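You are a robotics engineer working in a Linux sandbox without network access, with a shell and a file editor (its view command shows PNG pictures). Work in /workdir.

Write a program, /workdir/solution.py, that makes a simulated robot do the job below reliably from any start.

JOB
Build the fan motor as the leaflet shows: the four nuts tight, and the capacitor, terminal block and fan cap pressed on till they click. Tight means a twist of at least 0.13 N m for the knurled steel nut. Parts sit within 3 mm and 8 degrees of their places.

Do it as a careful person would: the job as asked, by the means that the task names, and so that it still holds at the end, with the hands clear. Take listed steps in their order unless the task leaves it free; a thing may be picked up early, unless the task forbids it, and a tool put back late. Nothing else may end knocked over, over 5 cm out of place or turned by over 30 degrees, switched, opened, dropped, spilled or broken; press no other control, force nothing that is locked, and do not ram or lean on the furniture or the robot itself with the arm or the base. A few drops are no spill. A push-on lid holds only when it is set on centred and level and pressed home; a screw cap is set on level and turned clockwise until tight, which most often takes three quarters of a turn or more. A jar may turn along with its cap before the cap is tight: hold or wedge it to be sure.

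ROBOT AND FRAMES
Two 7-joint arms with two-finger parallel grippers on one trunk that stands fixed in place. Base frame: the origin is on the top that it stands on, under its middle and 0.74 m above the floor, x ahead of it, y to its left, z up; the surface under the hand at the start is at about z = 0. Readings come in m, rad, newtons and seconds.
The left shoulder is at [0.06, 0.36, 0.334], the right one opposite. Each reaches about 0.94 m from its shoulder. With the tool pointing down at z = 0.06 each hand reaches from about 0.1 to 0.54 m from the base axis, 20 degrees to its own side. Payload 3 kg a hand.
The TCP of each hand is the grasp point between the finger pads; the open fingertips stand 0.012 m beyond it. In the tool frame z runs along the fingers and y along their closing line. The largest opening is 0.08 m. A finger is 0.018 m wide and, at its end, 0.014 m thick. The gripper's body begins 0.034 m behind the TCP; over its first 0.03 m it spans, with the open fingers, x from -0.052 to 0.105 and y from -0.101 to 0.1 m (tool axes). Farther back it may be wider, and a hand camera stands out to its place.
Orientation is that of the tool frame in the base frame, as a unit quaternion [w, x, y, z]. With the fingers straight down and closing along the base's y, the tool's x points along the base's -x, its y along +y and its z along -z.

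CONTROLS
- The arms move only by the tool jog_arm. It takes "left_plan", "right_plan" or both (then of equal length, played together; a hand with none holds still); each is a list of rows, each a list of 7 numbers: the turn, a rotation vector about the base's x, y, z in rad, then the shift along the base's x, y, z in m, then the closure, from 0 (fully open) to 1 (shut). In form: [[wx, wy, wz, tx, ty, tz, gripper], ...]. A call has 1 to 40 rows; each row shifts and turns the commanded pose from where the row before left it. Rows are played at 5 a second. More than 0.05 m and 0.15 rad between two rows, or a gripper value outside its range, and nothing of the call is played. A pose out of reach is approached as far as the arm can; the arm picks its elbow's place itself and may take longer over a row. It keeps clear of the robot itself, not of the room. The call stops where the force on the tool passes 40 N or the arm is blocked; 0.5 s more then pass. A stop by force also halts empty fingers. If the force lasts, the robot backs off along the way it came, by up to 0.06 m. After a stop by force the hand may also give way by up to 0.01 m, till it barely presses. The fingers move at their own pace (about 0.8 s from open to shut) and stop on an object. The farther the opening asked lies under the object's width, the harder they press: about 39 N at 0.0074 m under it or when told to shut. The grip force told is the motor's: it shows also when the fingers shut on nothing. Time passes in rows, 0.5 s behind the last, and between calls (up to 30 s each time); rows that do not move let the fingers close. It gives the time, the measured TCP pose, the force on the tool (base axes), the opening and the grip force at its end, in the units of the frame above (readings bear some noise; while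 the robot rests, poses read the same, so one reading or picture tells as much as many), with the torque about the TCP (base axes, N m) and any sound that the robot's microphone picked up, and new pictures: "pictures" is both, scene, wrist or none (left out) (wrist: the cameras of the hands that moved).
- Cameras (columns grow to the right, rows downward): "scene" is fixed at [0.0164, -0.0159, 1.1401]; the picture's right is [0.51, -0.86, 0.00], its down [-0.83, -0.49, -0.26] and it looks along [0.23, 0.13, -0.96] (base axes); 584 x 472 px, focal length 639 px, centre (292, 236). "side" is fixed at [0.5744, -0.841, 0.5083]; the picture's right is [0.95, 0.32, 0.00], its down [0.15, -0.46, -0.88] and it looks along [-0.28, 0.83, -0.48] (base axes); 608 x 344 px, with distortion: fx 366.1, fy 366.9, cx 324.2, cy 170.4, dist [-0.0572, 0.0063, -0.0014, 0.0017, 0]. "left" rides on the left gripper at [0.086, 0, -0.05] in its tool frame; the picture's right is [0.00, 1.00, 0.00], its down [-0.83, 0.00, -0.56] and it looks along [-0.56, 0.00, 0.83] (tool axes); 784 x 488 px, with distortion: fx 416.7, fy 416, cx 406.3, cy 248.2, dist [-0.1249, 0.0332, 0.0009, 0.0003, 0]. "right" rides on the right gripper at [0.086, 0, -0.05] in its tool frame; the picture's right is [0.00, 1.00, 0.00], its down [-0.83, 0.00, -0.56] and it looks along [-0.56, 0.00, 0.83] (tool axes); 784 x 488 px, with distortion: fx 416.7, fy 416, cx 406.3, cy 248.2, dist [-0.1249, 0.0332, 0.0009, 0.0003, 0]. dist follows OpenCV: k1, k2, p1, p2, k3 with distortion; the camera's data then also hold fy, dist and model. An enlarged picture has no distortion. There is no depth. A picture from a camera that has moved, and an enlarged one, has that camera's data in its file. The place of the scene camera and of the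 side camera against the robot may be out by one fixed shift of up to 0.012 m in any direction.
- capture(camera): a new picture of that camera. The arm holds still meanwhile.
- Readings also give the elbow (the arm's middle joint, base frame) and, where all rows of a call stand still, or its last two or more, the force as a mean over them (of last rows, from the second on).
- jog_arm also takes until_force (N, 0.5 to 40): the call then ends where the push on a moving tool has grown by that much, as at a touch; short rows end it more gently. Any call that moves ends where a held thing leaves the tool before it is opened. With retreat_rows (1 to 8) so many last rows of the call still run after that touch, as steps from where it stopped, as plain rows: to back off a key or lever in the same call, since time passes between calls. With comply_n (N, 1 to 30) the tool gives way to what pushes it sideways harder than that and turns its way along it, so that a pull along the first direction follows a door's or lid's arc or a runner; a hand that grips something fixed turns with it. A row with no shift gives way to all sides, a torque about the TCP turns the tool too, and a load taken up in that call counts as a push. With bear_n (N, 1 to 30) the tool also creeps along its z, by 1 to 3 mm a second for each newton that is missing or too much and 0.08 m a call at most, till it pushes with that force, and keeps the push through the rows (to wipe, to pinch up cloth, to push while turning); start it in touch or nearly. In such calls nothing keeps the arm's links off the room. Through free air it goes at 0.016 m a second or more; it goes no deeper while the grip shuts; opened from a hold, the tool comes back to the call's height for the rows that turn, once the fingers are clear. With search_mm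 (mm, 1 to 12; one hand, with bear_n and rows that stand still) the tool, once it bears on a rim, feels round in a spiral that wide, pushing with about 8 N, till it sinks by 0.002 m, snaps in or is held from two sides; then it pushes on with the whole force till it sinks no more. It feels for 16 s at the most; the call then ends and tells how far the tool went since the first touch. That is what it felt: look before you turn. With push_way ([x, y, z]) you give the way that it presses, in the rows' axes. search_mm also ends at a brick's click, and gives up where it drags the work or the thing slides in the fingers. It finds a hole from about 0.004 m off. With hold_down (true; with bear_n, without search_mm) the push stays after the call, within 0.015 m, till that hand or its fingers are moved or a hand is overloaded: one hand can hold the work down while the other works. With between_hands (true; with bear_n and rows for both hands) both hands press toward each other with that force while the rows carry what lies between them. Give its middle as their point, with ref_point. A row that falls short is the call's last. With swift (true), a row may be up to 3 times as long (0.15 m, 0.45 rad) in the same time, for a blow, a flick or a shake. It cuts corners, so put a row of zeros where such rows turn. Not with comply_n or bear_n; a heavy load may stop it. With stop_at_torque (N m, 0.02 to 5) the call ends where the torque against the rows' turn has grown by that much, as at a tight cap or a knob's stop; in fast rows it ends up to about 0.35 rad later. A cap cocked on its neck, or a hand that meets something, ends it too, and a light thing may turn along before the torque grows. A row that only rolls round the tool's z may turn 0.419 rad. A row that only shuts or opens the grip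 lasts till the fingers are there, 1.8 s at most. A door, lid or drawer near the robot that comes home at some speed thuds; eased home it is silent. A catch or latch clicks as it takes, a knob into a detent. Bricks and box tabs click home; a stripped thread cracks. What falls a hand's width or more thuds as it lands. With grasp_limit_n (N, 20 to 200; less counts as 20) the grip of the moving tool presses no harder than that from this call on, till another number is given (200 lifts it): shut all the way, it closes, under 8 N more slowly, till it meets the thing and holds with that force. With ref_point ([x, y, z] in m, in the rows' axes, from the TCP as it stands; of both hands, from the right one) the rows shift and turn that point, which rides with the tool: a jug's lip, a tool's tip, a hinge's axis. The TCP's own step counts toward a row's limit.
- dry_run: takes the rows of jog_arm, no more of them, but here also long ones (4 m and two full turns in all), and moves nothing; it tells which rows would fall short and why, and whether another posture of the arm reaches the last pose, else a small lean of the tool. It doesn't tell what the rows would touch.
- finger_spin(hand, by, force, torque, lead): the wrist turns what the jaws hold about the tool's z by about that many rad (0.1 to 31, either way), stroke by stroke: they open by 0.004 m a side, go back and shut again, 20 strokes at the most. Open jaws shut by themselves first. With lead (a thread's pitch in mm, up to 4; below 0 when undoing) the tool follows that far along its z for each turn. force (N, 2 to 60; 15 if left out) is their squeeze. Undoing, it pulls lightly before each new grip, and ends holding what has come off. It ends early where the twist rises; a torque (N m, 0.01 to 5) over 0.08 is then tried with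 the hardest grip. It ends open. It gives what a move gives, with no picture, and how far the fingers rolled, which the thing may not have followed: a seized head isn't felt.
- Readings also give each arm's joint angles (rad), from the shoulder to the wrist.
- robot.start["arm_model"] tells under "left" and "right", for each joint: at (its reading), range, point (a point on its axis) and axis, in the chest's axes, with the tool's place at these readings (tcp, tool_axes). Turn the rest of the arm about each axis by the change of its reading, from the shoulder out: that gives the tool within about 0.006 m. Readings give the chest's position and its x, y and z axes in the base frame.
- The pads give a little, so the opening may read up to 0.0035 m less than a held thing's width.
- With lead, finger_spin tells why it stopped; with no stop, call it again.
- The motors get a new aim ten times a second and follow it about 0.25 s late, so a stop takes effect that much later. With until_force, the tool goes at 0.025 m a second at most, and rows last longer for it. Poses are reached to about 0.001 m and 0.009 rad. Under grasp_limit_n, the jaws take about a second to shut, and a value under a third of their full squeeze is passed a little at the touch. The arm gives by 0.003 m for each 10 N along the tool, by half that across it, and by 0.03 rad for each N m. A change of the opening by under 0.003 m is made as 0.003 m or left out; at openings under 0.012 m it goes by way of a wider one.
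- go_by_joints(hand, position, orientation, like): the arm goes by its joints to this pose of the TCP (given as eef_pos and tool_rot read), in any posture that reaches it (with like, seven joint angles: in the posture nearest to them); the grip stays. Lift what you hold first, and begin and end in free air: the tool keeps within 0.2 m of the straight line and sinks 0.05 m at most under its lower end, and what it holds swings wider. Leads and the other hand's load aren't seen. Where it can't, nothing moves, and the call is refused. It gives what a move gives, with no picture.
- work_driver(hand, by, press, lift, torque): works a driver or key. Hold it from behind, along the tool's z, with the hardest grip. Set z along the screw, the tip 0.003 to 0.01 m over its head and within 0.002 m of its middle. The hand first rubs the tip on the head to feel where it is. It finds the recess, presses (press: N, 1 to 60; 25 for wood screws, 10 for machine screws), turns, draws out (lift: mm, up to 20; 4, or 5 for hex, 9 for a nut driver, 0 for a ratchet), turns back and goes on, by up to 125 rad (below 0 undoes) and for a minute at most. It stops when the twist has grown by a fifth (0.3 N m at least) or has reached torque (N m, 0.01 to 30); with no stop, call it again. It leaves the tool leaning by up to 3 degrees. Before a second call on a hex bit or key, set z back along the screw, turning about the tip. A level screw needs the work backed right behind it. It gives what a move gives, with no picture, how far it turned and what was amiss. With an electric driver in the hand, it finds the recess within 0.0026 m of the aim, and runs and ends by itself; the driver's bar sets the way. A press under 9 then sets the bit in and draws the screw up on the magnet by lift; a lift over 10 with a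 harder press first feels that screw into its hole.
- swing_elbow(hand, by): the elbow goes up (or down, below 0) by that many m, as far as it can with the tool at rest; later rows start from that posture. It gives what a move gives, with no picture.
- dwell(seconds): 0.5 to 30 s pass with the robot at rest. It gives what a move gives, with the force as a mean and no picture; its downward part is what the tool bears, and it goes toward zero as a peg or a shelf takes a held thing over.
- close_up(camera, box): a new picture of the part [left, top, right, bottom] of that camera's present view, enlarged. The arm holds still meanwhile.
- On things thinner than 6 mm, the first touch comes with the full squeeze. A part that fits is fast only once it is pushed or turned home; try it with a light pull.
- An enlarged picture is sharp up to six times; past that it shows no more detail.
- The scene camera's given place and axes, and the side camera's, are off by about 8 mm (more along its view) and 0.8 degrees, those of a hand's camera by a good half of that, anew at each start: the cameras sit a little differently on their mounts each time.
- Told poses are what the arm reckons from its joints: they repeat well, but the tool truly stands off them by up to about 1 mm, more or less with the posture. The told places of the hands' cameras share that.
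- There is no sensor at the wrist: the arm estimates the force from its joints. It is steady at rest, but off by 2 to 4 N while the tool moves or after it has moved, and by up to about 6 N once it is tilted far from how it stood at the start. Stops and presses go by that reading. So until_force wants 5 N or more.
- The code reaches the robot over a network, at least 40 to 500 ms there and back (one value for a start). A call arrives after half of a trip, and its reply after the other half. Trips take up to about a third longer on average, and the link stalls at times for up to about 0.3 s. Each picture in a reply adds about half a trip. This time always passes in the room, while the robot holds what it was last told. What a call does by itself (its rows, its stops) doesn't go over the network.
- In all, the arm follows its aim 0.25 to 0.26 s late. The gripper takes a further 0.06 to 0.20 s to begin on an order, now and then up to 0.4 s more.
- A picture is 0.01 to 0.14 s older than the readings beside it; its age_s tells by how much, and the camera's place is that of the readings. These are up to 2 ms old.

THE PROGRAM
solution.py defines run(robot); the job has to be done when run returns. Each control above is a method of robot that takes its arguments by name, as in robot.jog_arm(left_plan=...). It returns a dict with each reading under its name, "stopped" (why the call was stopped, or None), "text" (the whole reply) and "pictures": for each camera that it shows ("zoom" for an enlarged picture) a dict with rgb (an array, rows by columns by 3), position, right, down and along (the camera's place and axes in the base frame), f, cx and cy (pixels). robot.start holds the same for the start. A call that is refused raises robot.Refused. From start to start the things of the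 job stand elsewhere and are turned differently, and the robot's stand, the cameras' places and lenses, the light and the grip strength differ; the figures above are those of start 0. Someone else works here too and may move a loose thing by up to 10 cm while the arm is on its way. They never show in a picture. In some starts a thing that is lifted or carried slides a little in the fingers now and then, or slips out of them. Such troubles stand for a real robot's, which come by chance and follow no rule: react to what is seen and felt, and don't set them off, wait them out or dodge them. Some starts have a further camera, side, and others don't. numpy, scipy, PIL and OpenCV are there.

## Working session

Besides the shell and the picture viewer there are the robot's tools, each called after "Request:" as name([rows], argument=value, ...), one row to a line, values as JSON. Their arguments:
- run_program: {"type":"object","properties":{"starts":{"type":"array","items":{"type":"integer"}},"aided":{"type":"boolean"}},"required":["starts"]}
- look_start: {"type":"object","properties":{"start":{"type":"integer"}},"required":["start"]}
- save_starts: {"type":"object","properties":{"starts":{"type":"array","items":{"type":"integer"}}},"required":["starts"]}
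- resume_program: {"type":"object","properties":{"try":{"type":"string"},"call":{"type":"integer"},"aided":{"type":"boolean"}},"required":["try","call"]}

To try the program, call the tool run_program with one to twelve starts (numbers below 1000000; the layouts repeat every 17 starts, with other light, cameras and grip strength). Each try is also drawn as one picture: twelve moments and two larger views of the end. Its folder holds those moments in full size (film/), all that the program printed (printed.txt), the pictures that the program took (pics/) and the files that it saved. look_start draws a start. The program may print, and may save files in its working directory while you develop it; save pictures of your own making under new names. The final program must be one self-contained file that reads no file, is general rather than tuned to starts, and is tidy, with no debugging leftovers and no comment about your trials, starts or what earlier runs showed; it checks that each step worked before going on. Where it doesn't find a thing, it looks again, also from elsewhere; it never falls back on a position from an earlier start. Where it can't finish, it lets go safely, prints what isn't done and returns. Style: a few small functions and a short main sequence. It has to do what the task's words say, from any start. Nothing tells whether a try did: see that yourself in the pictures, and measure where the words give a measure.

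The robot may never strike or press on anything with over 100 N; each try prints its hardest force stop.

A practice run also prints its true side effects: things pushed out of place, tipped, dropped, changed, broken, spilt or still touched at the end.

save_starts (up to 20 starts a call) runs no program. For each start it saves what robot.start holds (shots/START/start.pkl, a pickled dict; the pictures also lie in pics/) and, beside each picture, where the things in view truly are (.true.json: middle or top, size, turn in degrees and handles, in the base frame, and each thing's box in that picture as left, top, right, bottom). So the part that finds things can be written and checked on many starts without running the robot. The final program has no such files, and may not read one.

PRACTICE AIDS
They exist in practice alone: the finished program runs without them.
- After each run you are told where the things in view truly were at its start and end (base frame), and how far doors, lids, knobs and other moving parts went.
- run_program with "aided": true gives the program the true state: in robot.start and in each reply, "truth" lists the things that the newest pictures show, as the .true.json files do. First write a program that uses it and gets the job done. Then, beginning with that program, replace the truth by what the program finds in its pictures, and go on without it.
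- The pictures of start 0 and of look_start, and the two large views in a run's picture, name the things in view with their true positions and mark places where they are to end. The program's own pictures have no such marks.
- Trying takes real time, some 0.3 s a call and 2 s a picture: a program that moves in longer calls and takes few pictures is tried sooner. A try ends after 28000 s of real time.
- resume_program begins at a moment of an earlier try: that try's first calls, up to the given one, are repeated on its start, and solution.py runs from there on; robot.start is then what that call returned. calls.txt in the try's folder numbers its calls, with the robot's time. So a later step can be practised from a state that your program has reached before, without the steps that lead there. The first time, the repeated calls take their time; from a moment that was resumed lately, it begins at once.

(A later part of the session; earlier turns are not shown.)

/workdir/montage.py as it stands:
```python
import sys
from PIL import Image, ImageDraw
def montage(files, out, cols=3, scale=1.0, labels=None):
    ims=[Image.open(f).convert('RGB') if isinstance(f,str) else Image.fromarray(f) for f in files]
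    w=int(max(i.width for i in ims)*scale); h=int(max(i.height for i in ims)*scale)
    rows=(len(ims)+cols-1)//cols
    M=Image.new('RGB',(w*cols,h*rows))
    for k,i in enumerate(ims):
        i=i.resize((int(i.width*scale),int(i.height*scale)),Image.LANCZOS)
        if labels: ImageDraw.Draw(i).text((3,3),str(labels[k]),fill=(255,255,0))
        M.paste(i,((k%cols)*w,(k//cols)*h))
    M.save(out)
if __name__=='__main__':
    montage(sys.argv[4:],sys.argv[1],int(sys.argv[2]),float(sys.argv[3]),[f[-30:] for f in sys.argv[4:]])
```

Request:
run_program(starts=[85,92,95,97,100,86,87,88,89,90,99,101])

```text
start 85: the program ran to its end; ended at 1888 s after 708 calls; force stops 0; side effects: none; picture: runs/034_start85/film.png
truly, at the start (base frame, m): motor base middle [0.358, 0.075, 0.041], turned -84.0 degrees; ball bearing middle [0.334, 0.37, 0.017], turned -88.0 degrees; ball bearing middle [0.337, 0.29, 0.017], turned -88.0 degrees; small wound stator middle [0.492, 0.456, 0.027], turned -51.0 degrees; rotor middle [0.266, 0.526, 0.052], turned 149.0 degrees; distance sleeve middle [0.252, 0.417, 0.034], turned -88.0 degrees; distance sleeve middle [0.255, 0.357, 0.034], turned -88.0 degrees; distance sleeve middle [0.257, 0.297, 0.034], turned -88.0 degrees; distance sleeve middle [0.259, 0.237, 0.034], turned -88.0 degrees; end shield middle [0.435, -0.121, 0.015], turned -90.0 degrees; white fan middle [0.337, -0.405, 0.008], turned 139.0 degrees; knurled steel nut middle [0.327, -0.27, 0.013], turned 160.0 degrees; knurled steel nut middle [0.254, -0.024, 0.007], turned 136.0 degrees; knurled steel nut middle [0.213, 0.055, 0.007], turned 13.0 degrees; knurled steel nut middle [0.265, -0.278, 0.013], turned -90.0 degrees; capacitor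 middle [0.095, -0.129, 0.013], turned -46.0 degrees
truly, at the end (base frame, m): motor base middle [0.357, 0.075, 0.041], turned -85.0 degrees; ball bearing middle [0.353, 0.11, 0.082], turned -160.0 degrees; ball bearing middle [0.353, 0.11, 0.021], turned -70.0 degrees; small wound stator middle [0.353, 0.11, 0.041], turned -102.0 degrees; rotor middle [0.354, 0.11, 0.067], turned 99.0 degrees; distance sleeve middle [0.322, 0.073, 0.04], turned 162.0 degrees; distance sleeve middle [0.384, 0.147, 0.04], turned -13.0 degrees; distance sleeve middle [0.391, 0.079, 0.04], turned 44.0 degrees; distance sleeve middle [0.316, 0.141, 0.04], turned -83.0 degrees; end shield middle [0.353, 0.11, 0.076], turned -84.0 degrees; white fan middle [0.352, 0.109, 0.102], turned -132.0 degrees; knurled steel nut middle [0.384, 0.147, 0.079], turned 163.0 degrees; knurled steel nut middle [0.39, 0.08, 0.079], turned 97.0 degrees; knurled steel nut middle [0.316, 0.141, 0.079], turned 20.0 degrees; knurled steel nut middle [0.323, 0.073, 0.079], turned -80.0 degrees; capacitor middle [0.386, 0.016, 0.037], turned 5.0 degrees
The fan motor is built.
calls 708 cpu 529 | 130: the rotor stands proud; 466: a part slipped out of the fingers; 579: a part slipped out of the fingers

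start 92: the program ran to its end; ended at 2037 s after 795 calls; force stops 0; side effects: none; picture: runs/034_start92/film.png
truly, at the start (base frame, m): motor base middle [0.366, -0.097, 0.041], turned -96.0 degrees; ball bearing middle [0.35, 0.185, 0.017], turned -90.0 degrees; ball bearing middle [0.35, 0.105, 0.017], turned -90.0 degrees; small wound stator middle [0.156, -0.002, 0.023], turned -155.0 degrees; rotor middle [0.135, 0.072, 0.052], turned -10.0 degrees; distance sleeve middle [0.27, 0.235, 0.034], turned -90.0 degrees; distance sleeve middle [0.27, 0.175, 0.034], turned -90.0 degrees; distance sleeve middle [0.27, 0.115, 0.034], turned -90.0 degrees; distance sleeve middle [0.27, 0.055, 0.034], turned -90.0 degrees; end shield middle [0.441, -0.473, 0.015], turned -3.0 degrees; white fan middle [0.232, -0.576, 0.008], turned -2.0 degrees; knurled steel nut middle [0.246, -0.13, 0.007], turned -18.0 degrees; knurled steel nut middle [0.275, -0.368, 0.013], turned -170.0 degrees; knurled steel nut middle [0.117, -0.226, 0.007], turned -75.0 degrees; knurled steel nut middle [0.271, -0.454, 0.013], turned -90.0 degrees; capacitor middle [0.127, -0.496, 0.013], turned 165.0 degrees
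truly, at the end (base frame, m): motor base middle [0.365, -0.097, 0.041], turned -97.0 degrees; ball bearing middle [0.369, -0.062, 0.082], turned -115.0 degrees; ball bearing middle [0.369, -0.062, 0.021], turned -110.0 degrees; small wound stator middle [0.369, -0.062, 0.041], turned 127.0 degrees; rotor middle [0.369, -0.062, 0.067], turned -62.0 degrees; distance sleeve middle [0.331, -0.092, 0.04], turned 68.0 degrees; distance sleeve middle [0.407, -0.032, 0.04], turned -112.0 degrees; distance sleeve middle [0.398, -0.1, 0.04], turned 119.0 degrees; distance sleeve middle [0.339, -0.024, 0.04], turned -112.0 degrees; end shield middle [0.369, -0.062, 0.076], turned 84.0 degrees; white fan middle [0.232, -0.576, 0.008], turned -2.0 degrees; knurled steel nut middle [0.339, -0.024, 0.079], turned -30.0 degrees; knurled steel nut middle [0.406, -0.032, 0.079], turned 0.0 degrees; knurled steel nut middle [0.331, -0.092, 0.079], turned -32.0 degrees; knurled steel nut middle [0.399, -0.1, 0.079], turned 140.0 degrees; capacitor middle [0.37, -0.132, 0.025], turned -44.0 degrees
Stopped: the capacitor was not found again. Not fitted: capacitor, fan, cap.
calls 795 cpu 724 | 263: the nut is not where it was; 269: the nut is gone from its place; 328: a part slipped out of the fingers; 348: the fingers missed the nut; 622: a part slipped out of the fingers; 791: the capacitor was not found again

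start 95: the program ran to its end; ended at 1600 s after 654 calls; force stops 0; side effects: none; picture: runs/034_start95/film.png
truly, at the start (base frame, m): motor base middle [0.352, 0.042, 0.041], turned -89.0 degrees; ball bearing middle [0.35, 0.335, 0.017], turned -90.0 degrees; ball bearing middle [0.35, 0.255, 0.017], turned -90.0 degrees; small wound stator middle [0.218, 0.399, 0.027], turned -93.0 degrees; rotor middle [0.151, 0.234, 0.052], turned -128.0 degrees; distance sleeve middle [0.27, 0.385, 0.034], turned -90.0 degrees; distance sleeve middle [0.27, 0.325, 0.034], turned -90.0 degrees; distance sleeve middle [0.27, 0.265, 0.034], turned -90.0 degrees; distance sleeve middle [0.27, 0.205, 0.034], turned -90.0 degrees; end shield middle [0.418, -0.17, 0.015], turned 84.0 degrees; white fan middle [0.37, -0.41, 0.008], turned -166.0 degrees; knurled steel nut middle [0.136, 0.009, 0.007], turned 135.0 degrees; knurled steel nut middle [0.254, 0.08, 0.007], turned -70.0 degrees; knurled steel nut middle [0.262, -0.204, 0.013], turned 142.0 degrees; knurled steel nut middle [0.267, -0.308, 0.013], turned -87.0 degrees; capacitor middle [0.144, -0.229, 0.013], turned -156.0 degrees
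truly, at the end (base frame, m): motor base middle [0.351, 0.042, 0.041], turned -89.0 degrees; ball bearing middle [0.351, 0.077, 0.082], turned -138.0 degrees; ball bearing middle [0.351, 0.077, 0.021], turned -179.0 degrees; small wound stator middle [0.351, 0.077, 0.041], turned -96.0 degrees; rotor middle [0.351, 0.077, 0.067], turned 1.0 degrees; distance sleeve middle [0.317, 0.043, 0.04], turned 10.0 degrees; distance sleeve middle [0.384, 0.112, 0.04], turned -83.0 degrees; distance sleeve middle [0.385, 0.044, 0.04], turned 121.0 degrees; distance sleeve middle [0.316, 0.111, 0.04], turned -168.0 degrees; end shield middle [0.351, 0.077, 0.076], turned 91.0 degrees; white fan middle [0.35, 0.076, 0.102], turned -125.0 degrees; knurled steel nut middle [0.317, 0.043, 0.079], turned 140.0 degrees; knurled steel nut middle [0.316, 0.111, 0.079], turned -92.0 degrees; knurled steel nut middle [0.385, 0.044, 0.079], turned 60.0 degrees; knurled steel nut middle [0.384, 0.112, 0.079], turned -66.0 degrees; capacitor middle [0.376, -0.02, 0.037], turned 104.0 degrees
The fan motor is built.
calls 654 cpu 413 | 102: the stator needs another approach; 297: the nut is not where it was; 341: the nut is gone from its place; 532: a part slipped out of the fingers; 589: the capacitor did not click

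start 97: the program ran to its end; ended at 1761 s after 696 calls; force stops 1, the hardest at 40 N; side effects: none; picture: runs/034_start97/film.png
truly, at the start (base frame, m): motor base middle [0.344, 0.086, 0.041], turned -90.0 degrees; ball bearing middle [0.35, 0.385, 0.017], turned -90.0 degrees; ball bearing middle [0.35, 0.305, 0.017], turned -90.0 degrees; small wound stator middle [0.54, 0.415, 0.023], turned -161.0 degrees; rotor middle [0.081, 0.224, 0.052], turned 99.0 degrees; distance sleeve middle [0.27, 0.435, 0.034], turned -90.0 degrees; distance sleeve middle [0.27, 0.375, 0.034], turned -90.0 degrees; distance sleeve middle [0.27, 0.315, 0.034], turned -90.0 degrees; distance sleeve middle [0.27, 0.255, 0.034], turned -90.0 degrees; end shield middle [0.461, -0.021, 0.013], turned 1.0 degrees; white fan middle [0.366, -0.329, 0.01], turned -141.0 degrees; knurled steel nut middle [0.309, -0.169, 0.013], turned 174.0 degrees; knurled steel nut middle [0.283, -0.041, 0.013], turned 127.0 degrees; knurled steel nut middle [0.255, 0.014, 0.007], turned -169.0 degrees; knurled steel nut middle [0.265, -0.26, 0.013], turned -90.0 degrees; capacitor middle [0.231, 0.135, 0.013], turned -92.0 degrees
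truly, at the end (base frame, m): motor base middle [0.344, 0.085, 0.041], turned -90.0 degrees; ball bearing middle [0.345, 0.12, 0.082], turned 167.0 degrees; ball bearing middle [0.345, 0.12, 0.021], turned -64.0 degrees; small wound stator middle [0.345, 0.12, 0.041], turned 122.0 degrees; rotor middle [0.345, 0.12, 0.067], turned -156.0 degrees; distance sleeve middle [0.379, 0.154, 0.04], turned 155.0 degrees; distance sleeve middle [0.31, 0.087, 0.04], turned -60.0 degrees; distance sleeve middle [0.379, 0.086, 0.04], turned 123.0 degrees; distance sleeve middle [0.311, 0.154, 0.04], turned -100.0 degrees; end shield middle [0.345, 0.12, 0.076], turned 0.0 degrees; white fan middle [0.343, 0.121, 0.102], turned 140.0 degrees; knurled steel nut middle [0.379, 0.154, 0.079], turned -153.0 degrees; knurled steel nut middle [0.311, 0.155, 0.079], turned 56.0 degrees; knurled steel nut middle [0.378, 0.086, 0.079], turned 129.0 degrees; knurled steel nut middle [0.31, 0.087, 0.079], turned -68.0 degrees; capacitor middle [0.368, 0.023, 0.036], turned -133.0 degrees
The fan motor is built.
calls 696 cpu 459 | 264: a part slipped out of the fingers; 603: a part slipped out of the fingers

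start 100: the program ran to its end; ended at 605 s after 205 calls; force stops 1, the hardest at 40 N; side effects: none; picture: runs/034_start100/film.png
truly, at the start (base frame, m): motor base middle [0.354, 0.09, 0.041], turned -91.0 degrees; ball bearing middle [0.337, 0.413, 0.017], turned -96.0 degrees; ball bearing middle [0.329, 0.334, 0.017], turned -96.0 degrees; small wound stator middle [0.382, 0.484, 0.029], turned -176.0 degrees; rotor middle [0.61, 0.359, 0.052], turned -141.0 degrees; distance sleeve middle [0.262, 0.471, 0.034], turned -96.0 degrees; distance sleeve middle [0.256, 0.411, 0.034], turned -96.0 degrees; distance sleeve middle [0.251, 0.351, 0.034], turned -96.0 degrees; distance sleeve middle [0.245, 0.292, 0.034], turned -96.0 degrees; end shield middle [0.376, -0.373, 0.009], turned 24.0 degrees; white fan middle [0.458, -0.099, 0.014], turned -1.0 degrees; knurled steel nut middle [0.187, 0.136, 0.007], turned -74.0 degrees; knurled steel nut middle [0.357, -0.207, 0.013], turned -75.0 degrees; knurled steel nut middle [0.221, -0.083, 0.009], turned -90.0 degrees; knurled steel nut middle [0.265, -0.26, 0.013], turned -90.0 degrees; capacitor middle [0.403, -0.24, 0.019], turned -10.0 degrees
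truly, at the end (base frame, m): motor base middle [0.354, 0.09, 0.041], turned -91.0 degrees; ball bearing middle [0.311, -0.122, 0.01], turned -113.0 degrees; ball bearing middle [0.354, 0.125, 0.021], turned -158.0 degrees; small wound stator middle [0.382, 0.484, 0.029], turned -176.0 degrees; rotor middle [0.61, 0.359, 0.052], turned -141.0 degrees; distance sleeve middle [0.262, 0.471, 0.034], turned -96.0 degrees; distance sleeve middle [0.257, 0.411, 0.034], turned -96.0 degrees; distance sleeve middle [0.251, 0.351, 0.034], turned -96.0 degrees; distance sleeve middle [0.245, 0.292, 0.034], turned -96.0 degrees; end shield middle [0.376, -0.373, 0.009], turned 24.0 degrees; white fan middle [0.458, -0.099, 0.014], turned -1.0 degrees; knurled steel nut middle [0.187, 0.136, 0.007], turned -74.0 degrees; knurled steel nut middle [0.357, -0.207, 0.013], turned -75.0 degrees; knurled steel nut middle [0.221, -0.083, 0.009], turned -90.0 degrees; knurled steel nut middle [0.265, -0.26, 0.013], turned -90.0 degrees; capacitor middle [0.406, -0.239, 0.019], turned 27.0 degrees
Stopped: the stator is out of reach. Not fitted: stator, rotor, sleeve, sleeve, sleeve, sleeve, shield, bearing, nut, nut, nut, nut, block, capacitor, fan, cap.
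calls 205 cpu 353 | 85: stopped (right hand): the force on the tool passed its limit; 143: the stator is out of reach; 146: the stator is out of reach; 149: the stator is out of reach; 152: the stator is out of reach; 155: the stator is out of reach; 158: the stator is out of reach; 161: the stator is out of reach; 164: the stator is out of reach; 167: the stator is out of reach; 170: the stator is out of reach; 173: the stator is out of reach; 176: the stator is out of reach; 179: the stator is out of reach; 182: the stator is out of reach; 185: the stator is out of reach; 188: the stator is out of reach; 191: the stator is out of reach; 194: the stator is out of reach; 197: the stator is out of reach; 200: the stator is out of reach

start 86: the program ran to its end; ended at 1668 s after 628 calls; force stops 0; side effects: none; picture: runs/034_start86/film.png
truly, at the start (base frame, m): motor base middle [0.29, 0.049, 0.041], turned -82.0 degrees; ball bearing middle [0.286, 0.335, 0.017], turned -94.0 degrees; ball bearing middle [0.28, 0.256, 0.017], turned -94.0 degrees; small wound stator middle [0.429, 0.372, 0.029], turned -103.0 degrees; rotor middle [0.41, -0.022, 0.052], turned -126.0 degrees; distance sleeve middle [0.209, 0.391, 0.034], turned -94.0 degrees; distance sleeve middle [0.205, 0.331, 0.034], turned -94.0 degrees; distance sleeve middle [0.201, 0.271, 0.034], turned -94.0 degrees; distance sleeve middle [0.197, 0.211, 0.034], turned -94.0 degrees; end shield middle [0.383, -0.152, 0.015], turned -90.0 degrees; white fan middle [0.333, -0.41, 0.008], turned 110.0 degrees; knurled steel nut middle [0.178, -0.27, 0.007], turned -18.0 degrees; knurled steel nut middle [0.308, -0.115, 0.013], turned 128.0 degrees; knurled steel nut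 middle [0.215, -0.31, 0.013], turned -90.0 degrees; capacitor middle [0.129, 0.003, 0.013], turned -141.0 degrees; green terminal block middle [0.238, -0.19, 0.013], turned 28.0 degrees
truly, at the end (base frame, m): motor base middle [0.29, 0.05, 0.041], turned -81.0 degrees; ball bearing middle [0.285, 0.084, 0.082], turned -146.0 degrees; ball bearing middle [0.285, 0.085, 0.021], turned -60.0 degrees; small wound stator middle [0.285, 0.085, 0.041], turned -178.0 degrees; rotor middle [0.285, 0.084, 0.067], turned -119.0 degrees; distance sleeve middle [0.257, 0.046, 0.04], turned 144.0 degrees; distance sleeve middle [0.313, 0.123, 0.04], turned -15.0 degrees; distance sleeve middle [0.324, 0.056, 0.04], turned -70.0 degrees; distance sleeve middle [0.246, 0.113, 0.04], turned -89.0 degrees; end shield middle [0.285, 0.084, 0.076], turned -81.0 degrees; white fan middle [0.284, 0.083, 0.102], turned -115.0 degrees; knurled steel nut middle [0.313, 0.123, 0.079], turned -35.0 degrees; knurled steel nut middle [0.246, 0.113, 0.079], turned 111.0 degrees; knurled steel nut middle [0.257, 0.046, 0.079], turned -17.0 degrees; knurled steel nut middle [0.324, 0.056, 0.079], turned 141.0 degrees; capacitor middle [0.324, -0.008, 0.037], turned -62.0 degrees
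The fan motor is built.
calls 628 cpu 464 |

start 87: the program ran to its end; ended at 1654 s after 665 calls; force stops 0; side effects: none; picture: runs/034_start87/film.png
truly, at the start (base frame, m): motor base middle [0.36, 0.09, 0.041], turned -98.0 degrees; ball bearing middle [0.35, 0.385, 0.017], turned -90.0 degrees; ball bearing middle [0.35, 0.305, 0.017], turned -90.0 degrees; small wound stator middle [0.394, 0.563, 0.023], turned 147.0 degrees; rotor middle [0.547, 0.369, 0.052], turned -83.0 degrees; distance sleeve middle [0.27, 0.435, 0.034], turned -90.0 degrees; distance sleeve middle [0.27, 0.375, 0.034], turned -90.0 degrees; distance sleeve middle [0.27, 0.315, 0.034], turned -90.0 degrees; distance sleeve middle [0.27, 0.255, 0.034], turned -90.0 degrees; end shield middle [0.421, -0.118, 0.015], turned 78.0 degrees; white fan middle [0.423, -0.291, 0.014], turned 134.0 degrees; knurled steel nut middle [0.227, 0.135, 0.007], turned 74.0 degrees; knurled steel nut middle [0.307, -0.274, 0.013], turned 29.0 degrees; knurled steel nut middle [0.17, -0.18, 0.007], turned -167.0 degrees; knurled steel nut middle [0.265, -0.26, 0.013], turned -90.0 degrees; capacitor middle [0.214, -0.16, 0.012], turned -174.0 degrees
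truly, at the end (base frame, m): motor base middle [0.36, 0.09, 0.041], turned -98.0 degrees; ball bearing middle [0.365, 0.125, 0.021], turned 139.0 degrees; ball bearing middle [0.365, 0.125, 0.082], turned 167.0 degrees; small wound stator middle [0.365, 0.125, 0.041], turned 70.0 degrees; rotor middle [0.365, 0.125, 0.067], turned -129.0 degrees; distance sleeve middle [0.403, 0.154, 0.04], turned 62.0 degrees; distance sleeve middle [0.326, 0.096, 0.04], turned 142.0 degrees; distance sleeve middle [0.336, 0.164, 0.04], turned -117.0 degrees; distance sleeve middle [0.393, 0.087, 0.04], turned 123.0 degrees; end shield middle [0.365, 0.125, 0.076], turned 82.0 degrees; white fan middle [0.366, 0.125, 0.102], turned 4.0 degrees; knurled steel nut middle [0.336, 0.164, 0.079], turned -8.0 degrees; knurled steel nut middle [0.403, 0.154, 0.079], turned 48.0 degrees; knurled steel nut middle [0.393, 0.087, 0.079], turned -150.0 degrees; knurled steel nut middle [0.326, 0.096, 0.079], turned -108.0 degrees; capacitor middle [0.375, 0.026, 0.037], turned 14.0 degrees
The fan motor is built.
calls 665 cpu 390 | 98: the stator is not where it was; 104: the stator is gone from its place; 263: a part slipped out of the fingers; 344: a part slipped out of the fingers

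start 88: the program ran to its end; ended at 1705 s after 603 calls; force stops 0; side effects: none; picture: runs/034_start88/film.png
truly, at the start (base frame, m): motor base middle [0.34, 0.09, 0.041], turned -90.0 degrees; small wound stator middle [0.396, 0.226, 0.029], turned -95.0 degrees; rotor middle [0.207, 0.202, 0.052], turned -177.0 degrees; distance sleeve middle [0.27, 0.435, 0.034], turned -90.0 degrees; distance sleeve middle [0.27, 0.375, 0.034], turned -90.0 degrees; distance sleeve middle [0.27, 0.315, 0.034], turned -90.0 degrees; distance sleeve middle [0.27, 0.255, 0.034], turned -90.0 degrees; end shield middle [0.233, -0.343, 0.012], turned 48.0 degrees; white fan middle [0.413, -0.179, 0.014], turned -179.0 degrees; knurled steel nut middle [0.237, 0.138, 0.007], turned 96.0 degrees; knurled steel nut middle [0.099, -0.177, 0.007], turned 61.0 degrees; knurled steel nut middle [0.311, -0.217, 0.013], turned -111.0 degrees; knurled steel nut middle [0.255, -0.261, 0.013], turned -92.0 degrees; capacitor middle [0.322, -0.055, 0.018], turned -45.0 degrees; green terminal block middle [0.184, 0.052, 0.007], turned -115.0 degrees; red fan cap middle [0.274, -0.116, 0.013], turned 81.0 degrees
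truly, at the end (base frame, m): motor base middle [0.34, 0.091, 0.041], turned -91.0 degrees; ball bearing middle [0.34, 0.126, 0.082], turned -150.0 degrees; ball bearing middle [0.34, 0.126, 0.021], turned -91.0 degrees; small wound stator middle [0.34, 0.126, 0.041], turned -119.0 degrees; rotor middle [0.34, 0.126, 0.067], turned -178.0 degrees; distance sleeve middle [0.306, 0.092, 0.04], turned -76.0 degrees; distance sleeve middle [0.374, 0.159, 0.04], turned 168.0 degrees; distance sleeve middle [0.374, 0.092, 0.04], turned 116.0 degrees; distance sleeve middle [0.307, 0.161, 0.04], turned -94.0 degrees; end shield middle [0.341, 0.126, 0.076], turned -1.0 degrees; white fan middle [0.339, 0.125, 0.102], turned -156.0 degrees; knurled steel nut middle [0.306, 0.16, 0.079], turned 58.0 degrees; knurled steel nut middle [0.306, 0.092, 0.079], turned -68.0 degrees; knurled steel nut middle [0.374, 0.092, 0.079], turned -105.0 degrees; knurled steel nut middle [0.374, 0.16, 0.079], turned -104.0 degrees; capacitor middle [0.363, 0.029, 0.037], turned 41.0 degrees
The fan motor is built.
calls 603 cpu 399 | 470: the block is not where it was; 476: the block is gone from its place

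start 89: the program ran to its end; ended at 2179 s after 826 calls; force stops 0; side effects: none; picture: runs/034_start89/film.png
truly, at the start (base frame, m): motor base middle [0.27, 0.09, 0.041], turned -95.0 degrees; ball bearing middle [0.286, 0.382, 0.017], turned -88.0 degrees; ball bearing middle [0.289, 0.302, 0.017], turned -88.0 degrees; small wound stator middle [0.391, 0.145, 0.023], turned 111.0 degrees; rotor middle [0.356, 0.238, 0.058], turned -54.0 degrees; distance sleeve middle [0.205, 0.43, 0.034], turned -88.0 degrees; distance sleeve middle [0.206, 0.37, 0.034], turned -88.0 degrees; distance sleeve middle [0.208, 0.31, 0.034], turned -88.0 degrees; distance sleeve middle [0.21, 0.25, 0.034], turned -88.0 degrees; end shield middle [0.385, -0.066, 0.015], turned 97.0 degrees; white fan middle [0.257, -0.379, 0.008], turned 159.0 degrees; knurled steel nut middle [0.166, 0.072, 0.007], turned 19.0 degrees; knurled steel nut middle [0.306, -0.099, 0.013], turned -102.0 degrees; knurled steel nut middle [0.177, -0.22, 0.007], turned 91.0 degrees; knurled steel nut middle [0.215, -0.26, 0.013], turned -90.0 degrees; capacitor middle [0.262, -0.135, 0.019], turned -76.0 degrees
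truly, at the end (base frame, m): motor base middle [0.27, 0.09, 0.041], turned -95.0 degrees; ball bearing middle [0.273, 0.125, 0.082], turned 19.0 degrees; ball bearing middle [0.273, 0.125, 0.021], turned 4.0 degrees; small wound stator middle [0.272, 0.125, 0.041], turned 131.0 degrees; rotor middle [0.273, 0.125, 0.067], turned -143.0 degrees; distance sleeve middle [0.236, 0.094, 0.04], turned 158.0 degrees; distance sleeve middle [0.309, 0.155, 0.04], turned -24.0 degrees; distance sleeve middle [0.303, 0.088, 0.04], turned -67.0 degrees; distance sleeve middle [0.242, 0.162, 0.04], turned -123.0 degrees; end shield middle [0.273, 0.125, 0.076], turned 85.0 degrees; white fan middle [0.272, 0.124, 0.102], turned -147.0 degrees; knurled steel nut middle [0.242, 0.162, 0.079], turned -2.0 degrees; knurled steel nut middle [0.303, 0.088, 0.079], turned -103.0 degrees; knurled steel nut middle [0.236, 0.094, 0.079], turned 154.0 degrees; knurled steel nut middle [0.31, 0.156, 0.079], turned -31.0 degrees; capacitor middle [0.288, 0.026, 0.037], turned 37.0 degrees
The fan motor is built.
calls 826 cpu 724 | 127: the rotor needs another approach; 142: the rotor is gone from its place; 163: the rotor is gone from its place; 193: the fingers met something on the way to the rotor; 207: the fingers missed the rotor; 217: the fingers met something on the way to the rotor; 228: the fingers met something on the way to the rotor; 239: the fingers met something on the way to the rotor; 250: the fingers met something on the way to the rotor; 361: the sleeve stands proud; 661: a part slipped out of the fingers

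start 90: the program ran to its end; ended at 1518 s after 604 calls; force stops 0; side effects: none; picture: runs/034_start90/film.png
truly, at the start (base frame, m): motor base middle [0.29, -0.01, 0.041], turned -90.0 degrees; ball bearing middle [0.299, 0.293, 0.017], turned -93.0 degrees; ball bearing middle [0.294, 0.213, 0.017], turned -93.0 degrees; small wound stator middle [0.412, 0.079, 0.023], turned -7.0 degrees; rotor middle [0.412, 0.273, 0.058], turned -41.0 degrees; distance sleeve middle [0.222, 0.347, 0.034], turned -93.0 degrees; distance sleeve middle [0.218, 0.287, 0.034], turned -93.0 degrees; distance sleeve middle [0.215, 0.227, 0.034], turned -93.0 degrees; distance sleeve middle [0.212, 0.167, 0.034], turned -93.0 degrees; end shield middle [0.404, -0.067, 0.009], turned 80.0 degrees; white fan middle [0.363, -0.464, 0.008], turned 84.0 degrees; knurled steel nut middle [0.199, -0.111, 0.007], turned -134.0 degrees; knurled steel nut middle [0.199, 0.002, 0.007], turned -142.0 degrees; knurled steel nut middle [0.353, -0.326, 0.013], turned -70.0 degrees; knurled steel nut middle [0.215, -0.36, 0.013], turned -90.0 degrees; capacitor middle [0.103, -0.173, 0.013], turned -42.0 degrees
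truly, at the end (base frame, m): motor base middle [0.289, -0.009, 0.041], turned -90.0 degrees; ball bearing middle [0.289, 0.026, 0.082], turned -120.0 degrees; ball bearing middle [0.289, 0.026, 0.021], turned -113.0 degrees; small wound stator middle [0.289, 0.026, 0.041], turned 8.0 degrees; rotor middle [0.289, 0.026, 0.067], turned -56.0 degrees; distance sleeve middle [0.255, -0.008, 0.04], turned -154.0 degrees; distance sleeve middle [0.324, 0.059, 0.04], turned -169.0 degrees; distance sleeve middle [0.324, -0.008, 0.04], turned 128.0 degrees; distance sleeve middle [0.256, 0.06, 0.04], turned -52.0 degrees; end shield middle [0.289, 0.026, 0.076], turned 90.0 degrees; white fan middle [0.288, 0.027, 0.102], turned 147.0 degrees; knurled steel nut middle [0.323, -0.008, 0.079], turned -91.0 degrees; knurled steel nut middle [0.255, 0.06, 0.079], turned 142.0 degrees; knurled steel nut middle [0.323, 0.06, 0.079], turned -62.0 degrees; knurled steel nut middle [0.255, -0.008, 0.079], turned -113.0 degrees; capacitor middle [0.313, -0.071, 0.037], turned 52.0 degrees
The fan motor is built.
calls 604 cpu 357 | 368: the nut needs another approach

start 99: the program ran to its end; ended at 1439 s after 591 calls; force stops 0; side effects: none; picture: runs/034_start99/film.png
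truly, at the start (base frame, m): motor base middle [0.346, 0.08, 0.041], turned -95.0 degrees; ball bearing middle [0.346, 0.388, 0.017], turned -91.0 degrees; ball bearing middle [0.345, 0.308, 0.017], turned -91.0 degrees; small wound stator middle [0.435, 0.452, 0.029], turned 164.0 degrees; rotor middle [0.365, 0.21, 0.052], turned -105.0 degrees; distance sleeve middle [0.267, 0.439, 0.034], turned -91.0 degrees; distance sleeve middle [0.266, 0.379, 0.034], turned -91.0 degrees; distance sleeve middle [0.266, 0.319, 0.034], turned -91.0 degrees; distance sleeve middle [0.265, 0.259, 0.034], turned -91.0 degrees; end shield middle [0.417, -0.09, 0.015], turned 149.0 degrees; white fan middle [0.433, -0.24, 0.014], turned -90.0 degrees; knurled steel nut middle [0.196, 0.024, 0.007], turned -163.0 degrees; knurled steel nut middle [0.336, -0.273, 0.013], turned 160.0 degrees; knurled steel nut middle [0.177, 0.131, 0.007], turned 54.0 degrees; knurled steel nut middle [0.265, -0.26, 0.013], turned -90.0 degrees; capacitor middle [0.298, -0.14, 0.019], turned -3.0 degrees
truly, at the end (base frame, m): motor base middle [0.346, 0.081, 0.041], turned -95.0 degrees; ball bearing middle [0.349, 0.115, 0.021], turned 9.0 degrees; ball bearing middle [0.349, 0.115, 0.082], turned -108.0 degrees; small wound stator middle [0.349, 0.115, 0.041], turned -28.0 degrees; rotor middle [0.349, 0.115, 0.067], turned -110.0 degrees; distance sleeve middle [0.386, 0.146, 0.04], turned 168.0 degrees; distance sleeve middle [0.312, 0.085, 0.04], turned 75.0 degrees; distance sleeve middle [0.38, 0.079, 0.04], turned 108.0 degrees; distance sleeve middle [0.318, 0.153, 0.04], turned -87.0 degrees; end shield middle [0.349, 0.116, 0.076], turned 175.0 degrees; white fan middle [0.35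, 0.114, 0.102], turned -90.0 degrees; knurled steel nut middle [0.38, 0.078, 0.079], turned 129.0 degrees; knurled steel nut middle [0.386, 0.146, 0.079], turned 138.0 degrees; knurled steel nut middle [0.318, 0.153, 0.079], turned 29.0 degrees; knurled steel nut middle [0.312, 0.085, 0.079], turned -119.0 degrees; capacitor middle [0.364, 0.016, 0.037], turned -69.0 degrees
The fan motor is built.
calls 591 cpu 342 | 226: a part slipped out of the fingers

start 101: the program ran to its end; ended at 1319 s after 499 calls; force stops 0; side effects: none; picture: runs/034_start101/film.png
truly, at the start (base frame, m): motor base middle [0.344, -0.014, 0.041], turned -89.0 degrees; ball bearing middle [0.327, 0.273, 0.017], turned -93.0 degrees; ball bearing middle [0.322, 0.194, 0.017], turned -93.0 degrees; small wound stator middle [0.196, 0.421, 0.023], turned -126.0 degrees; rotor middle [0.452, 0.037, 0.052], turned -148.0 degrees; distance sleeve middle [0.25, 0.328, 0.034], turned -93.0 degrees; distance sleeve middle [0.246, 0.268, 0.034], turned -93.0 degrees; distance sleeve middle [0.243, 0.208, 0.034], turned -93.0 degrees; distance sleeve middle [0.239, 0.148, 0.034], turned -93.0 degrees; end shield middle [0.438, -0.223, 0.015], turned -91.0 degrees; white fan middle [0.419, -0.407, 0.014], turned -24.0 degrees; knurled steel nut middle [0.337, -0.182, 0.013], turned -171.0 degrees; knurled steel nut middle [0.086, -0.19, 0.007], turned -29.0 degrees; knurled steel nut middle [0.3, -0.27, 0.013], turned 5.0 degrees; knurled steel nut middle [0.267, -0.378, 0.013], turned -91.0 degrees; capacitor middle [0.239, 0.001, 0.013], turned 8.0 degrees
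truly, at the end (base frame, m): motor base middle [0.341, -0.013, 0.041], turned -87.0 degrees; ball bearing middle [0.33, 0.007, 0.023], turned 110.0 degrees; ball bearing middle [0.339, 0.022, 0.021], turned -81.0 degrees; small wound stator middle [0.222, 0.059, 0.023], turned 12.0 degrees; rotor middle [0.452, 0.037, 0.052], turned -148.0 degrees; distance sleeve middle [0.249, 0.328, 0.034], turned -93.0 degrees; distance sleeve middle [0.246, 0.268, 0.034], turned -93.0 degrees; distance sleeve middle [0.243, 0.208, 0.034], turned -93.0 degrees; distance sleeve middle [0.239, 0.148, 0.034], turned -93.0 degrees; end shield middle [0.438, -0.223, 0.015], turned -91.0 degrees; white fan middle [0.419, -0.407, 0.014], turned -24.0 degrees; knurled steel nut middle [0.337, -0.182, 0.013], turned -171.0 degrees; knurled steel nut middle [0.086, -0.19, 0.007], turned -29.0 degrees; knurled steel nut middle [0.3, -0.27, 0.013], turned 5.0 degrees; knurled steel nut middle [0.267, -0.378, 0.013], turned -91.0 degrees; capacitor middle [0.239, 0.001, 0.013], turned 8.0 degrees
Stopped: the stator does not go in. Not fitted: stator, rotor, sleeve, sleeve, sleeve, sleeve, shield, bearing, nut, nut, nut, nut, block, capacitor, fan, cap.
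calls 499 cpu 240 | 69: stopped in row 6 (left hand): the held thing left the tool; ; 70: a part slipped out of the fingers; 83: the bearing is not where it was; 90: the bearing is gone from its place; 134: the bearing does not go in; 148: the bearing does not go in; 206: the stator does not go in; 223: the stator does not go in; 237: the stator does not go in; 267: the stator does not go in; 282: the stator does not go in; 298: the stator does not go in; 334: the stator does not go in; 345: the stator does not go in; 360: the stator does not go in; 395: the stator does not go in; 407: the stator does not go in; 418: the stator does not go in; 449: the stator does not go in; 464: the stator does not go in; 481: the stator does not go in; 483: the stator does not go in
```

```bash
cd /workdir; cp -r src tmp/src_034; cut -c1-240 runs/034_start100/log.txt | sed -n 1,62p | grep -v "cand "
```

```text
[26 36s cpu10 w72] leaflet None
[40 64s cpu15 w113] CAL right True [ 2.6  -1.19  9.49  0.47 -2.53  0.79] [  353.51    89.56    -0.45    -1.38    -1.98 -1588.92]
[54 86s cpu16 w144] CAL left True [-0.38 -1.18  9.53  3.5  -6.7   1.44] [  353.38    89.32    -0.54    -0.03    -1.92 -1588.17]
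[58 101s cpu25 w207]   see recognise stator fit 0 like 0.62 clear 1.0 [ 382.45  484.06    5.38   -4.52   -2.19 -200.14]  [1.43, 1.21, 1.43, 0.51, 1.0, 0.7, 0.52, 0.76, 0.67, 0.75, 0.68, 0.87, 0.89, 0.9, 0.84, 0.55, 0.69, 0.57, 0.64, 0.89, 0
[62 123s cpu41 w317]   see recognise nut fit 0 like 0.65 clear 1.0 [187.44 134.69   2.05  -2.42  -9.14 100.06]  [1.55, 1.5, 1.52, 0.66, 0.62, 0.6, 0.63, 0.93, 0.55, 0.71, 0.83, 0.94, 0.28, 0.71, 0.97, 0.93, 0.76, 0.73, 0.42, 0.59, 0.63, 0.6
[66 133s cpu44 w338]   see recognise nut fit 0 like 0.45 clear 1.0 [  227.49   -83.05     9.88  2220.26     2.47 -2220.4 ]  [0.63, 0.67, 0.6, 0.57, 1.16, 1.15, 0.67, 0.67, 0.61, 0.67, 0.59, 0.62, 0.58, 0.7, 0.5, 0.56, 0.55, 0.57, 0.51, 0.57
[71 167s cpu72 w445] TROUBLE out of the left arm's reach in survey tour view reach
[71 167s cpu72 w445]   no view left [ 90. 500.   0.]
[85 190s cpu74 w481]    > go_by_joints  stopped (right hand): the force on the tool passed its limit at 40 N (the readings are from after the stop); the commanded pose is now the measured one
[85 190s cpu74 w481] TROUBLE stopped (right hand): the force on the tool passed its limit at 40 N (the readings are from after the stop); the commanded pose is now the measured one in view reach travel travel
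[85 190s cpu74 w481]   no view right [  90. -500.    0.]
[96 214s cpu86 w535]   see recognise rotor fit 0 like 0.54 clear 1.0 [ 610.69  358.31    0.4    -3.34   -4.27 -100.04]  [1.34, 1.19, 1.33, 0.91, 0.42, 0.4, 0.36, 0.36, 0.29, 0.39, 0.73, 0.48, 0.32, 0.33, 0.95, 0.71, 0.31, 0.35, 0.42, 0.47, 
[96 214s cpu88 w538] STEP 0 bearing
[98 223s cpu90 w550] PICK left bearing [329.18 332.61  14.39] top [378.61 327.61 210.  ] tool [ 329.15  332.61   26.39  911.29 3004.11    0.27] slant [0. 0. 0.] [-0.77 -0.82  1.    2.88  0.83  0.99 -1.09]
[99 223s cpu91 w554]   see recognise bearing fit 0 like 0.96 clear 1.0 [329.71 333.13  12.27   0.13   4.71  -0.05]  [1.96, 1.95, 1.96, 0.42, 0.47, 0.41, 0.48, 1.05, 1.28, 1.05, 1.01, 0.85, 0.85, 0.82, 0.48]
[101 226s cpu91 w559]   see refine bearing fit 0.77 like 0.82 clear 1.0 [329.81 333.56  12.57 -11.17   4.54  -0.04] d [0.11 0.46 0.3 ] 
[103 231s cpu92 w566]   see refine bearing fit 0.86 like 0.87 clear 1.0 [329.73 333.39  12.64  -1.21   3.53  -0.04] d [-0.09 -0.2   0.06] 
[104 232s cpu92 w568]   gripped bearing 20.5 want 21.95 N 25.4 [-0.1  0.5 -0.3]
[106 236s cpu92 w576] INSTALL left bearing (-35, 0, 17)
[109 240s cpu93 w586]   see check_load bearing fit 0.92 like 0.79 clear 1.0 [  354.31   124.45   193.85     8.54   -25.69 -1063.57] d [0.57 0.24 0.42] 
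[109 240s cpu93 w586]   held bearing gap 20.5 [ -0.56  -0.   -16.66  -0.01  -0.05 588.19] change [0.   0.63 0.   0.   0.   0.  ]
[110 240s cpu93 w589]   see check_base base fit 0.92 like 0.71 clear 0.95 [  353.39    89.48     0.02     0.92     0.94 -1588.37] d [0.02 0.11 0.02] 
[112 242s cpu93 w595]   see check_load bearing fit 0.95 like 0.85 clear 1.0 [  353.29   125.54    42.13    14.48   -15.61 -1068.43] d [-0.05  0.36  0.43] 
[112 242s cpu93 w595]   held bearing gap 20.5 [ -0.56   0.63 -16.66  -0.01  -0.05 588.19] change [ 0. -0.  0.  0.  0.  0.]
[113 242s cpu93 w598]   see check_base base fit 0.86 like 0.59 clear 0.65 [  353.45    89.39    -0.25     0.3     -0.16 -1589.04] d [ 0.05 -0.09 -0.25] 
[114 246s cpu93 w603]   lowered [ 1.49  0.13 -0.61] [-1.4  0.5  0.2] [ 0.3   0.27  0.27  2.74 -0.47  0.16 -0.64] ''
[115 247s cpu93 w605]   let go 24.9 [-0.3 -0.1  0.9] ''
[116 250s cpu93 w609] MEND bearing
[119 255s cpu95 w620]   see check_base base fit 0.82 like 0.77 clear 0.96 [  353.55    89.15     0.01     0.09    -1.03 -1588.5 ] d [ 0.07 -0.22  0.01] 
[121 261s cpu95 w626]    > jog_arm {'until_force': 7} stopped in row 16 (left hand): 
[121 261s cpu95 w626]      at [355.4 124.7  36.5] [-0.3  1.2 -0.2] [-0.18, 0.0, -0.05] gap 11.0
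[121 261s cpu95 w626]   lowered [1.24 0.54 0.75] [-0.3  1.2 -0.2] [ 0.37  0.29  0.2   2.74 -0.43  0.13 -2.18] ''
[123 262s cpu95 w629]   proud bearing -0.03 fit 0.93 like 0.85 clear 0.94 [-0.11 -0.15 -0.11  3.19 -3.78  0.  ] 
[124 265s cpu95 w632] STEP 1 stator
[126 284s cpu109 w672] PICK left bearing [337.19 412.65  13.9 ] top [400.79 350.1  210.  ] tool [  337.17   412.8     28.9   -972.14 -2340.83  -312.62] slant [0. 0. 0.] [ 0.01 -0.11  0.19  2.52 -0.32  1.29 -0.41]
[127 284s cpu111 w678]   see recognise bearing fit 0 like 0.99 clear 1.0 [337.21 412.56  11.74  -6.08   8.75  -0.15]  [1.99, 1.99, 1.96, 0.52, 0.48, 0.49, 0.48, 1.2, 1.06, 1.18, 1.49, 0.92, 0.53, 0.92, 0.93]
[129 287s cpu111 w683]   see refine bearing fit 0.8 like 0.83 clear 1.0 [337.81 412.81  12.85   9.23  -0.39  -0.16] d [0.57 0.2  1.11] 
[131 292s cpu112 w691]   see refine bearing fit 0.74 like 0.81 clear 0.97 [337.8  412.7   12.46   1.62 -13.48  -0.17] d [-0.06 -0.09 -0.39] 
[132 293s cpu112 w693]   gripped bearing 20.7 want 21.92 N 24.7 [-0.5  0.1 -0.1]
[134 297s cpu112 w699] SET left
[138 305s cpu114 w718]   see check_load bearing fit 0.92 like 0.78 clear 0.97 [ 311.89 -124.11   52.21 -166.49 -125.47 -258.38] d [ 0.37  0.17 -0.15] 
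[138 305s cpu114 w718]   held bearing gap 20.7 [  11.71    0.    -15.62 -256.18 -617.29  758.13] change [ 0.    0.39  0.   -0.    0.    0.  ]
[140 310s cpu114 w726]    > jog_arm {'until_force': 6} stopped in row 12 (left hand): 
[140 310s cpu114 w726]      at [ 310.  -119.7   25.2] [-0.6  1.5  0.9] [-0.12, 0.15, 0.05] gap 20.7
[143 314s cpu114 w731]   set down [ 311.82 -122.05    9.45] [ 0. -0.  1.]
[143 314s cpu125 w756] TROUBLE the stator is out of reach in run build advance take_part
[146 328s cpu137 w799] TROUBLE the stator is out of reach in run build advance take_part
[149 342s cpu148 w839] TROUBLE the stator is out of reach in run build advance take_part
```

View /workdir/runs/034_start100/film.png

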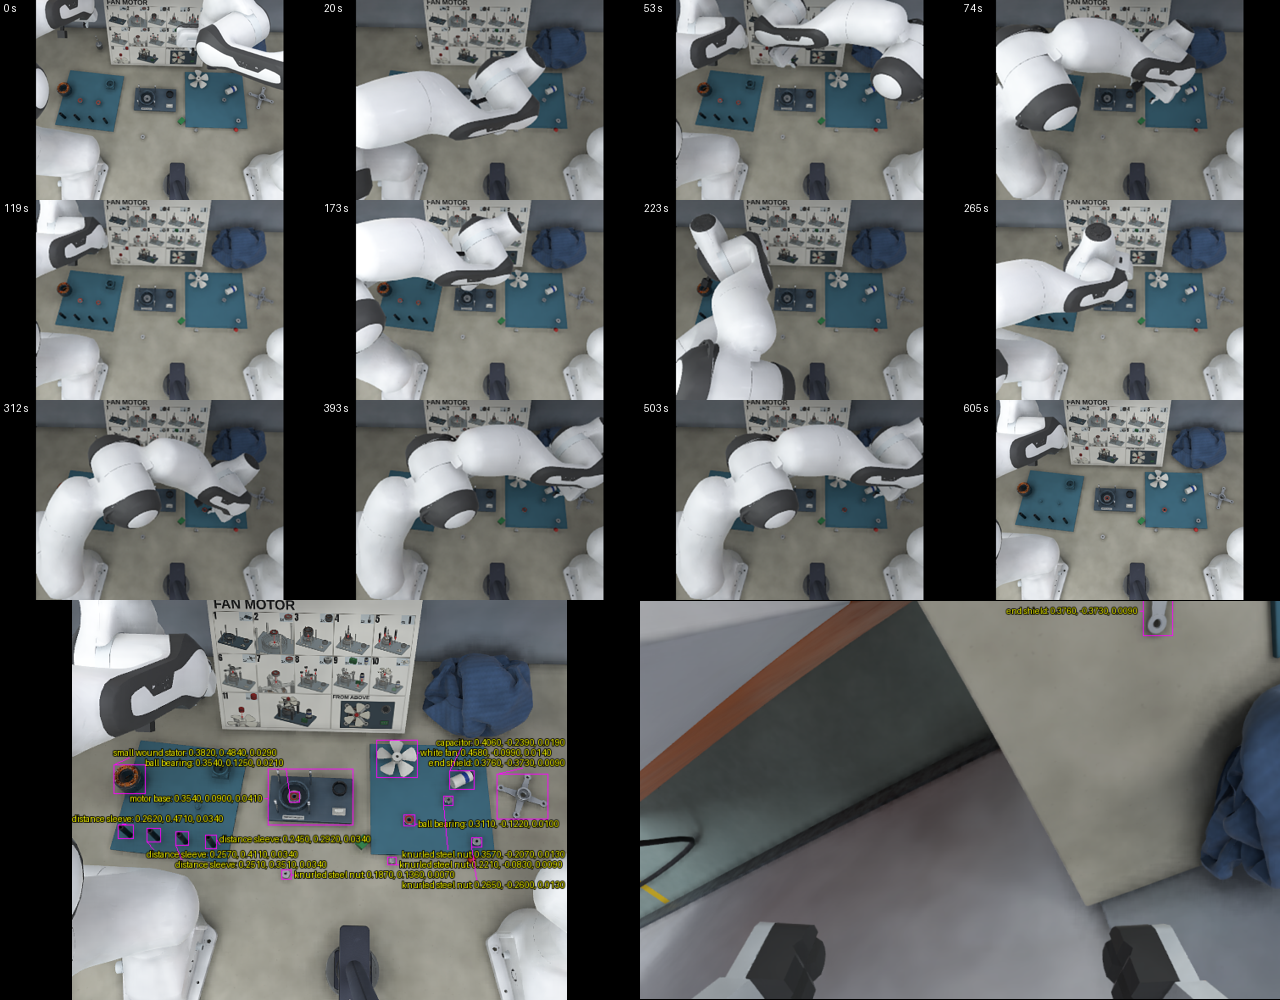

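```bash
cd /workdir; grep -h "leaflet" runs/03[0-4]_*/log.txt | cut -c1-120 | awk '{print $6,$7,$8,$9,$10,$11,$12}' | sort | uniq -c | sort -k3 | head -70; sed -n 78,88p runs/034_start100/calls.txt | cut -c1-330; ls runs/034_start100/pics | head -24 | tr '\n' ' '
```

```text
      2 None      
      1 [ 462.52 -11.32 6.15 0. -1047.2 0.
      1 [ 466.41 38.5 5.98 -15.71 -1047.12 -27.21]
      1 [ 470.08 -8.52 5.96 0. -1047.2 0.
      1 [ 470.27 30.78 5.99 -15.71 -1047.12 -27.21]
      1 [ 472.32 68.75 5.97 -15.71 -1047.12 -27.21]
      1 [ 475.23 -10.66 6. -15.71 -1047.12 -27.21]
      1 [ 475.27 22.37 5.99 -15.71 -1047.12 -27.21]
      1 [ 477.77 73.96 6. -15.71 -1047.12 -27.21]
      1 [ 478.98 56.39 6.01 15.71 -1047.12 27.21]
      1 [ 480.26 100.56 6. 0. -1047.2 0.
      1 [ 480.3 106.5 5.99 15.71 -1047.12 27.21]
      1 [ 480.63 34.4 5.96 -15.71 -1047.12 -27.21]
      1 [ 481.49 38.74 5.96 0. -1047.2 0.
      1 [ 482.49 102.11 6.01 0. -1047.2 0.
      1 [ 485.02 56.92 5.94 15.71 -1047.12 27.21]
      1 [ 516.17 89.32 6.04 0. -1047.2 0.
      1 [ 516.82 95.81 5.99 0. -1047.2 0.
      1 [ 518.52 -116.99 5.98 15.71 -1047.12 27.21]
      1 [ 518.64 84.97 5.98 15.71 -1047.12 27.21]
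      1 [ 519.06 119.33 6.09 -15.71 -1047.12 -27.21]
      1 [ 520.03 91.08 6.07 0. -1047.2 0.
      1 [ 520.23 88.22 6.02 0. -1047.2 0.
      1 [ 522.12 64.28 6.08 -15.71 -1047.12 -27.21]
      1 [ 523.1 -124.14 6.01 15.71 -1047.12 27.21]
      1 [ 523.98 -134.21 6.01 15.71 -1047.12 27.21]
      1 [ 524.18 88.59 6.02 0. -1047.2 0.
      1 [ 524.51 85.99 5.93 0. -1047.2 0.
      1 [ 525.74 80.39 6.01 15.71 -1047.12 27.21]
      1 [ 527.6 94.29 5.99 0. -1047.2 0.
      1 [ 527.72 -36.99 5.95 15.71 -1047.12 27.21]
      1 [ 527.72 68.2 6.02 -15.71 -1047.12 -27.21]
      1 [ 528.58 91.08 5.96 -15.71 -1047.12 -27.21]
      1 [ 528.69 -34.05 6.02 -15.71 -1047.12 -27.21]
      1 [ 528.97 87.15 6.04 0. -1047.2 0.
      1 [ 529.08 124.1 5.98 -15.71 -1047.12 -27.21]
      1 [ 530.67 96.62 5.99 -15.71 -1047.12 -27.21]
      1 [ 531.1 -36.91 6.03 15.71 -1047.12 27.21]
      1 [ 533.43 -39.82 5.98 15.71 -1047.12 27.21]
      1 [ 534.32 116.01 5.96 -15.71 -1047.12 -27.21]
      1 [ 535.37 -43.82 6.03 0. -1047.2 0.
78 180.5 s go_by_joints
79 182.5 s go_by_joints
80 182.5 s close_up
81 184.1 s go_by_joints
82 184.2 s close_up
83 186.4 s go_by_joints
84 188.4 s go_by_joints
85 189.6 s go_by_joints
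86 191.6 s go_by_joints
87 193.4 s go_by_joints
88 195.2 s go_by_joints
000_left.json 000_left.png 000_right.json 000_right.png 000_scene.json 000_scene.png 000_side.json 000_side.png 001_left.json 001_left.png 001_right.json 001_right.png 007_zoom.json 007_zoom.png 011_zoom.json 011_zoom.png 013_zoom.json 013_zoom.png 016_zoom.json 016_zoom.png 022_zoom.json 022_zoom.png 025_zoom.json 025_zoom.png 
```

```bash
cd /workdir; python3 montage.py tmp/m.png 4 0.42 $(ls runs/034_start100/pics/*zoom.png | head -8)
```

```text
(no output)
```

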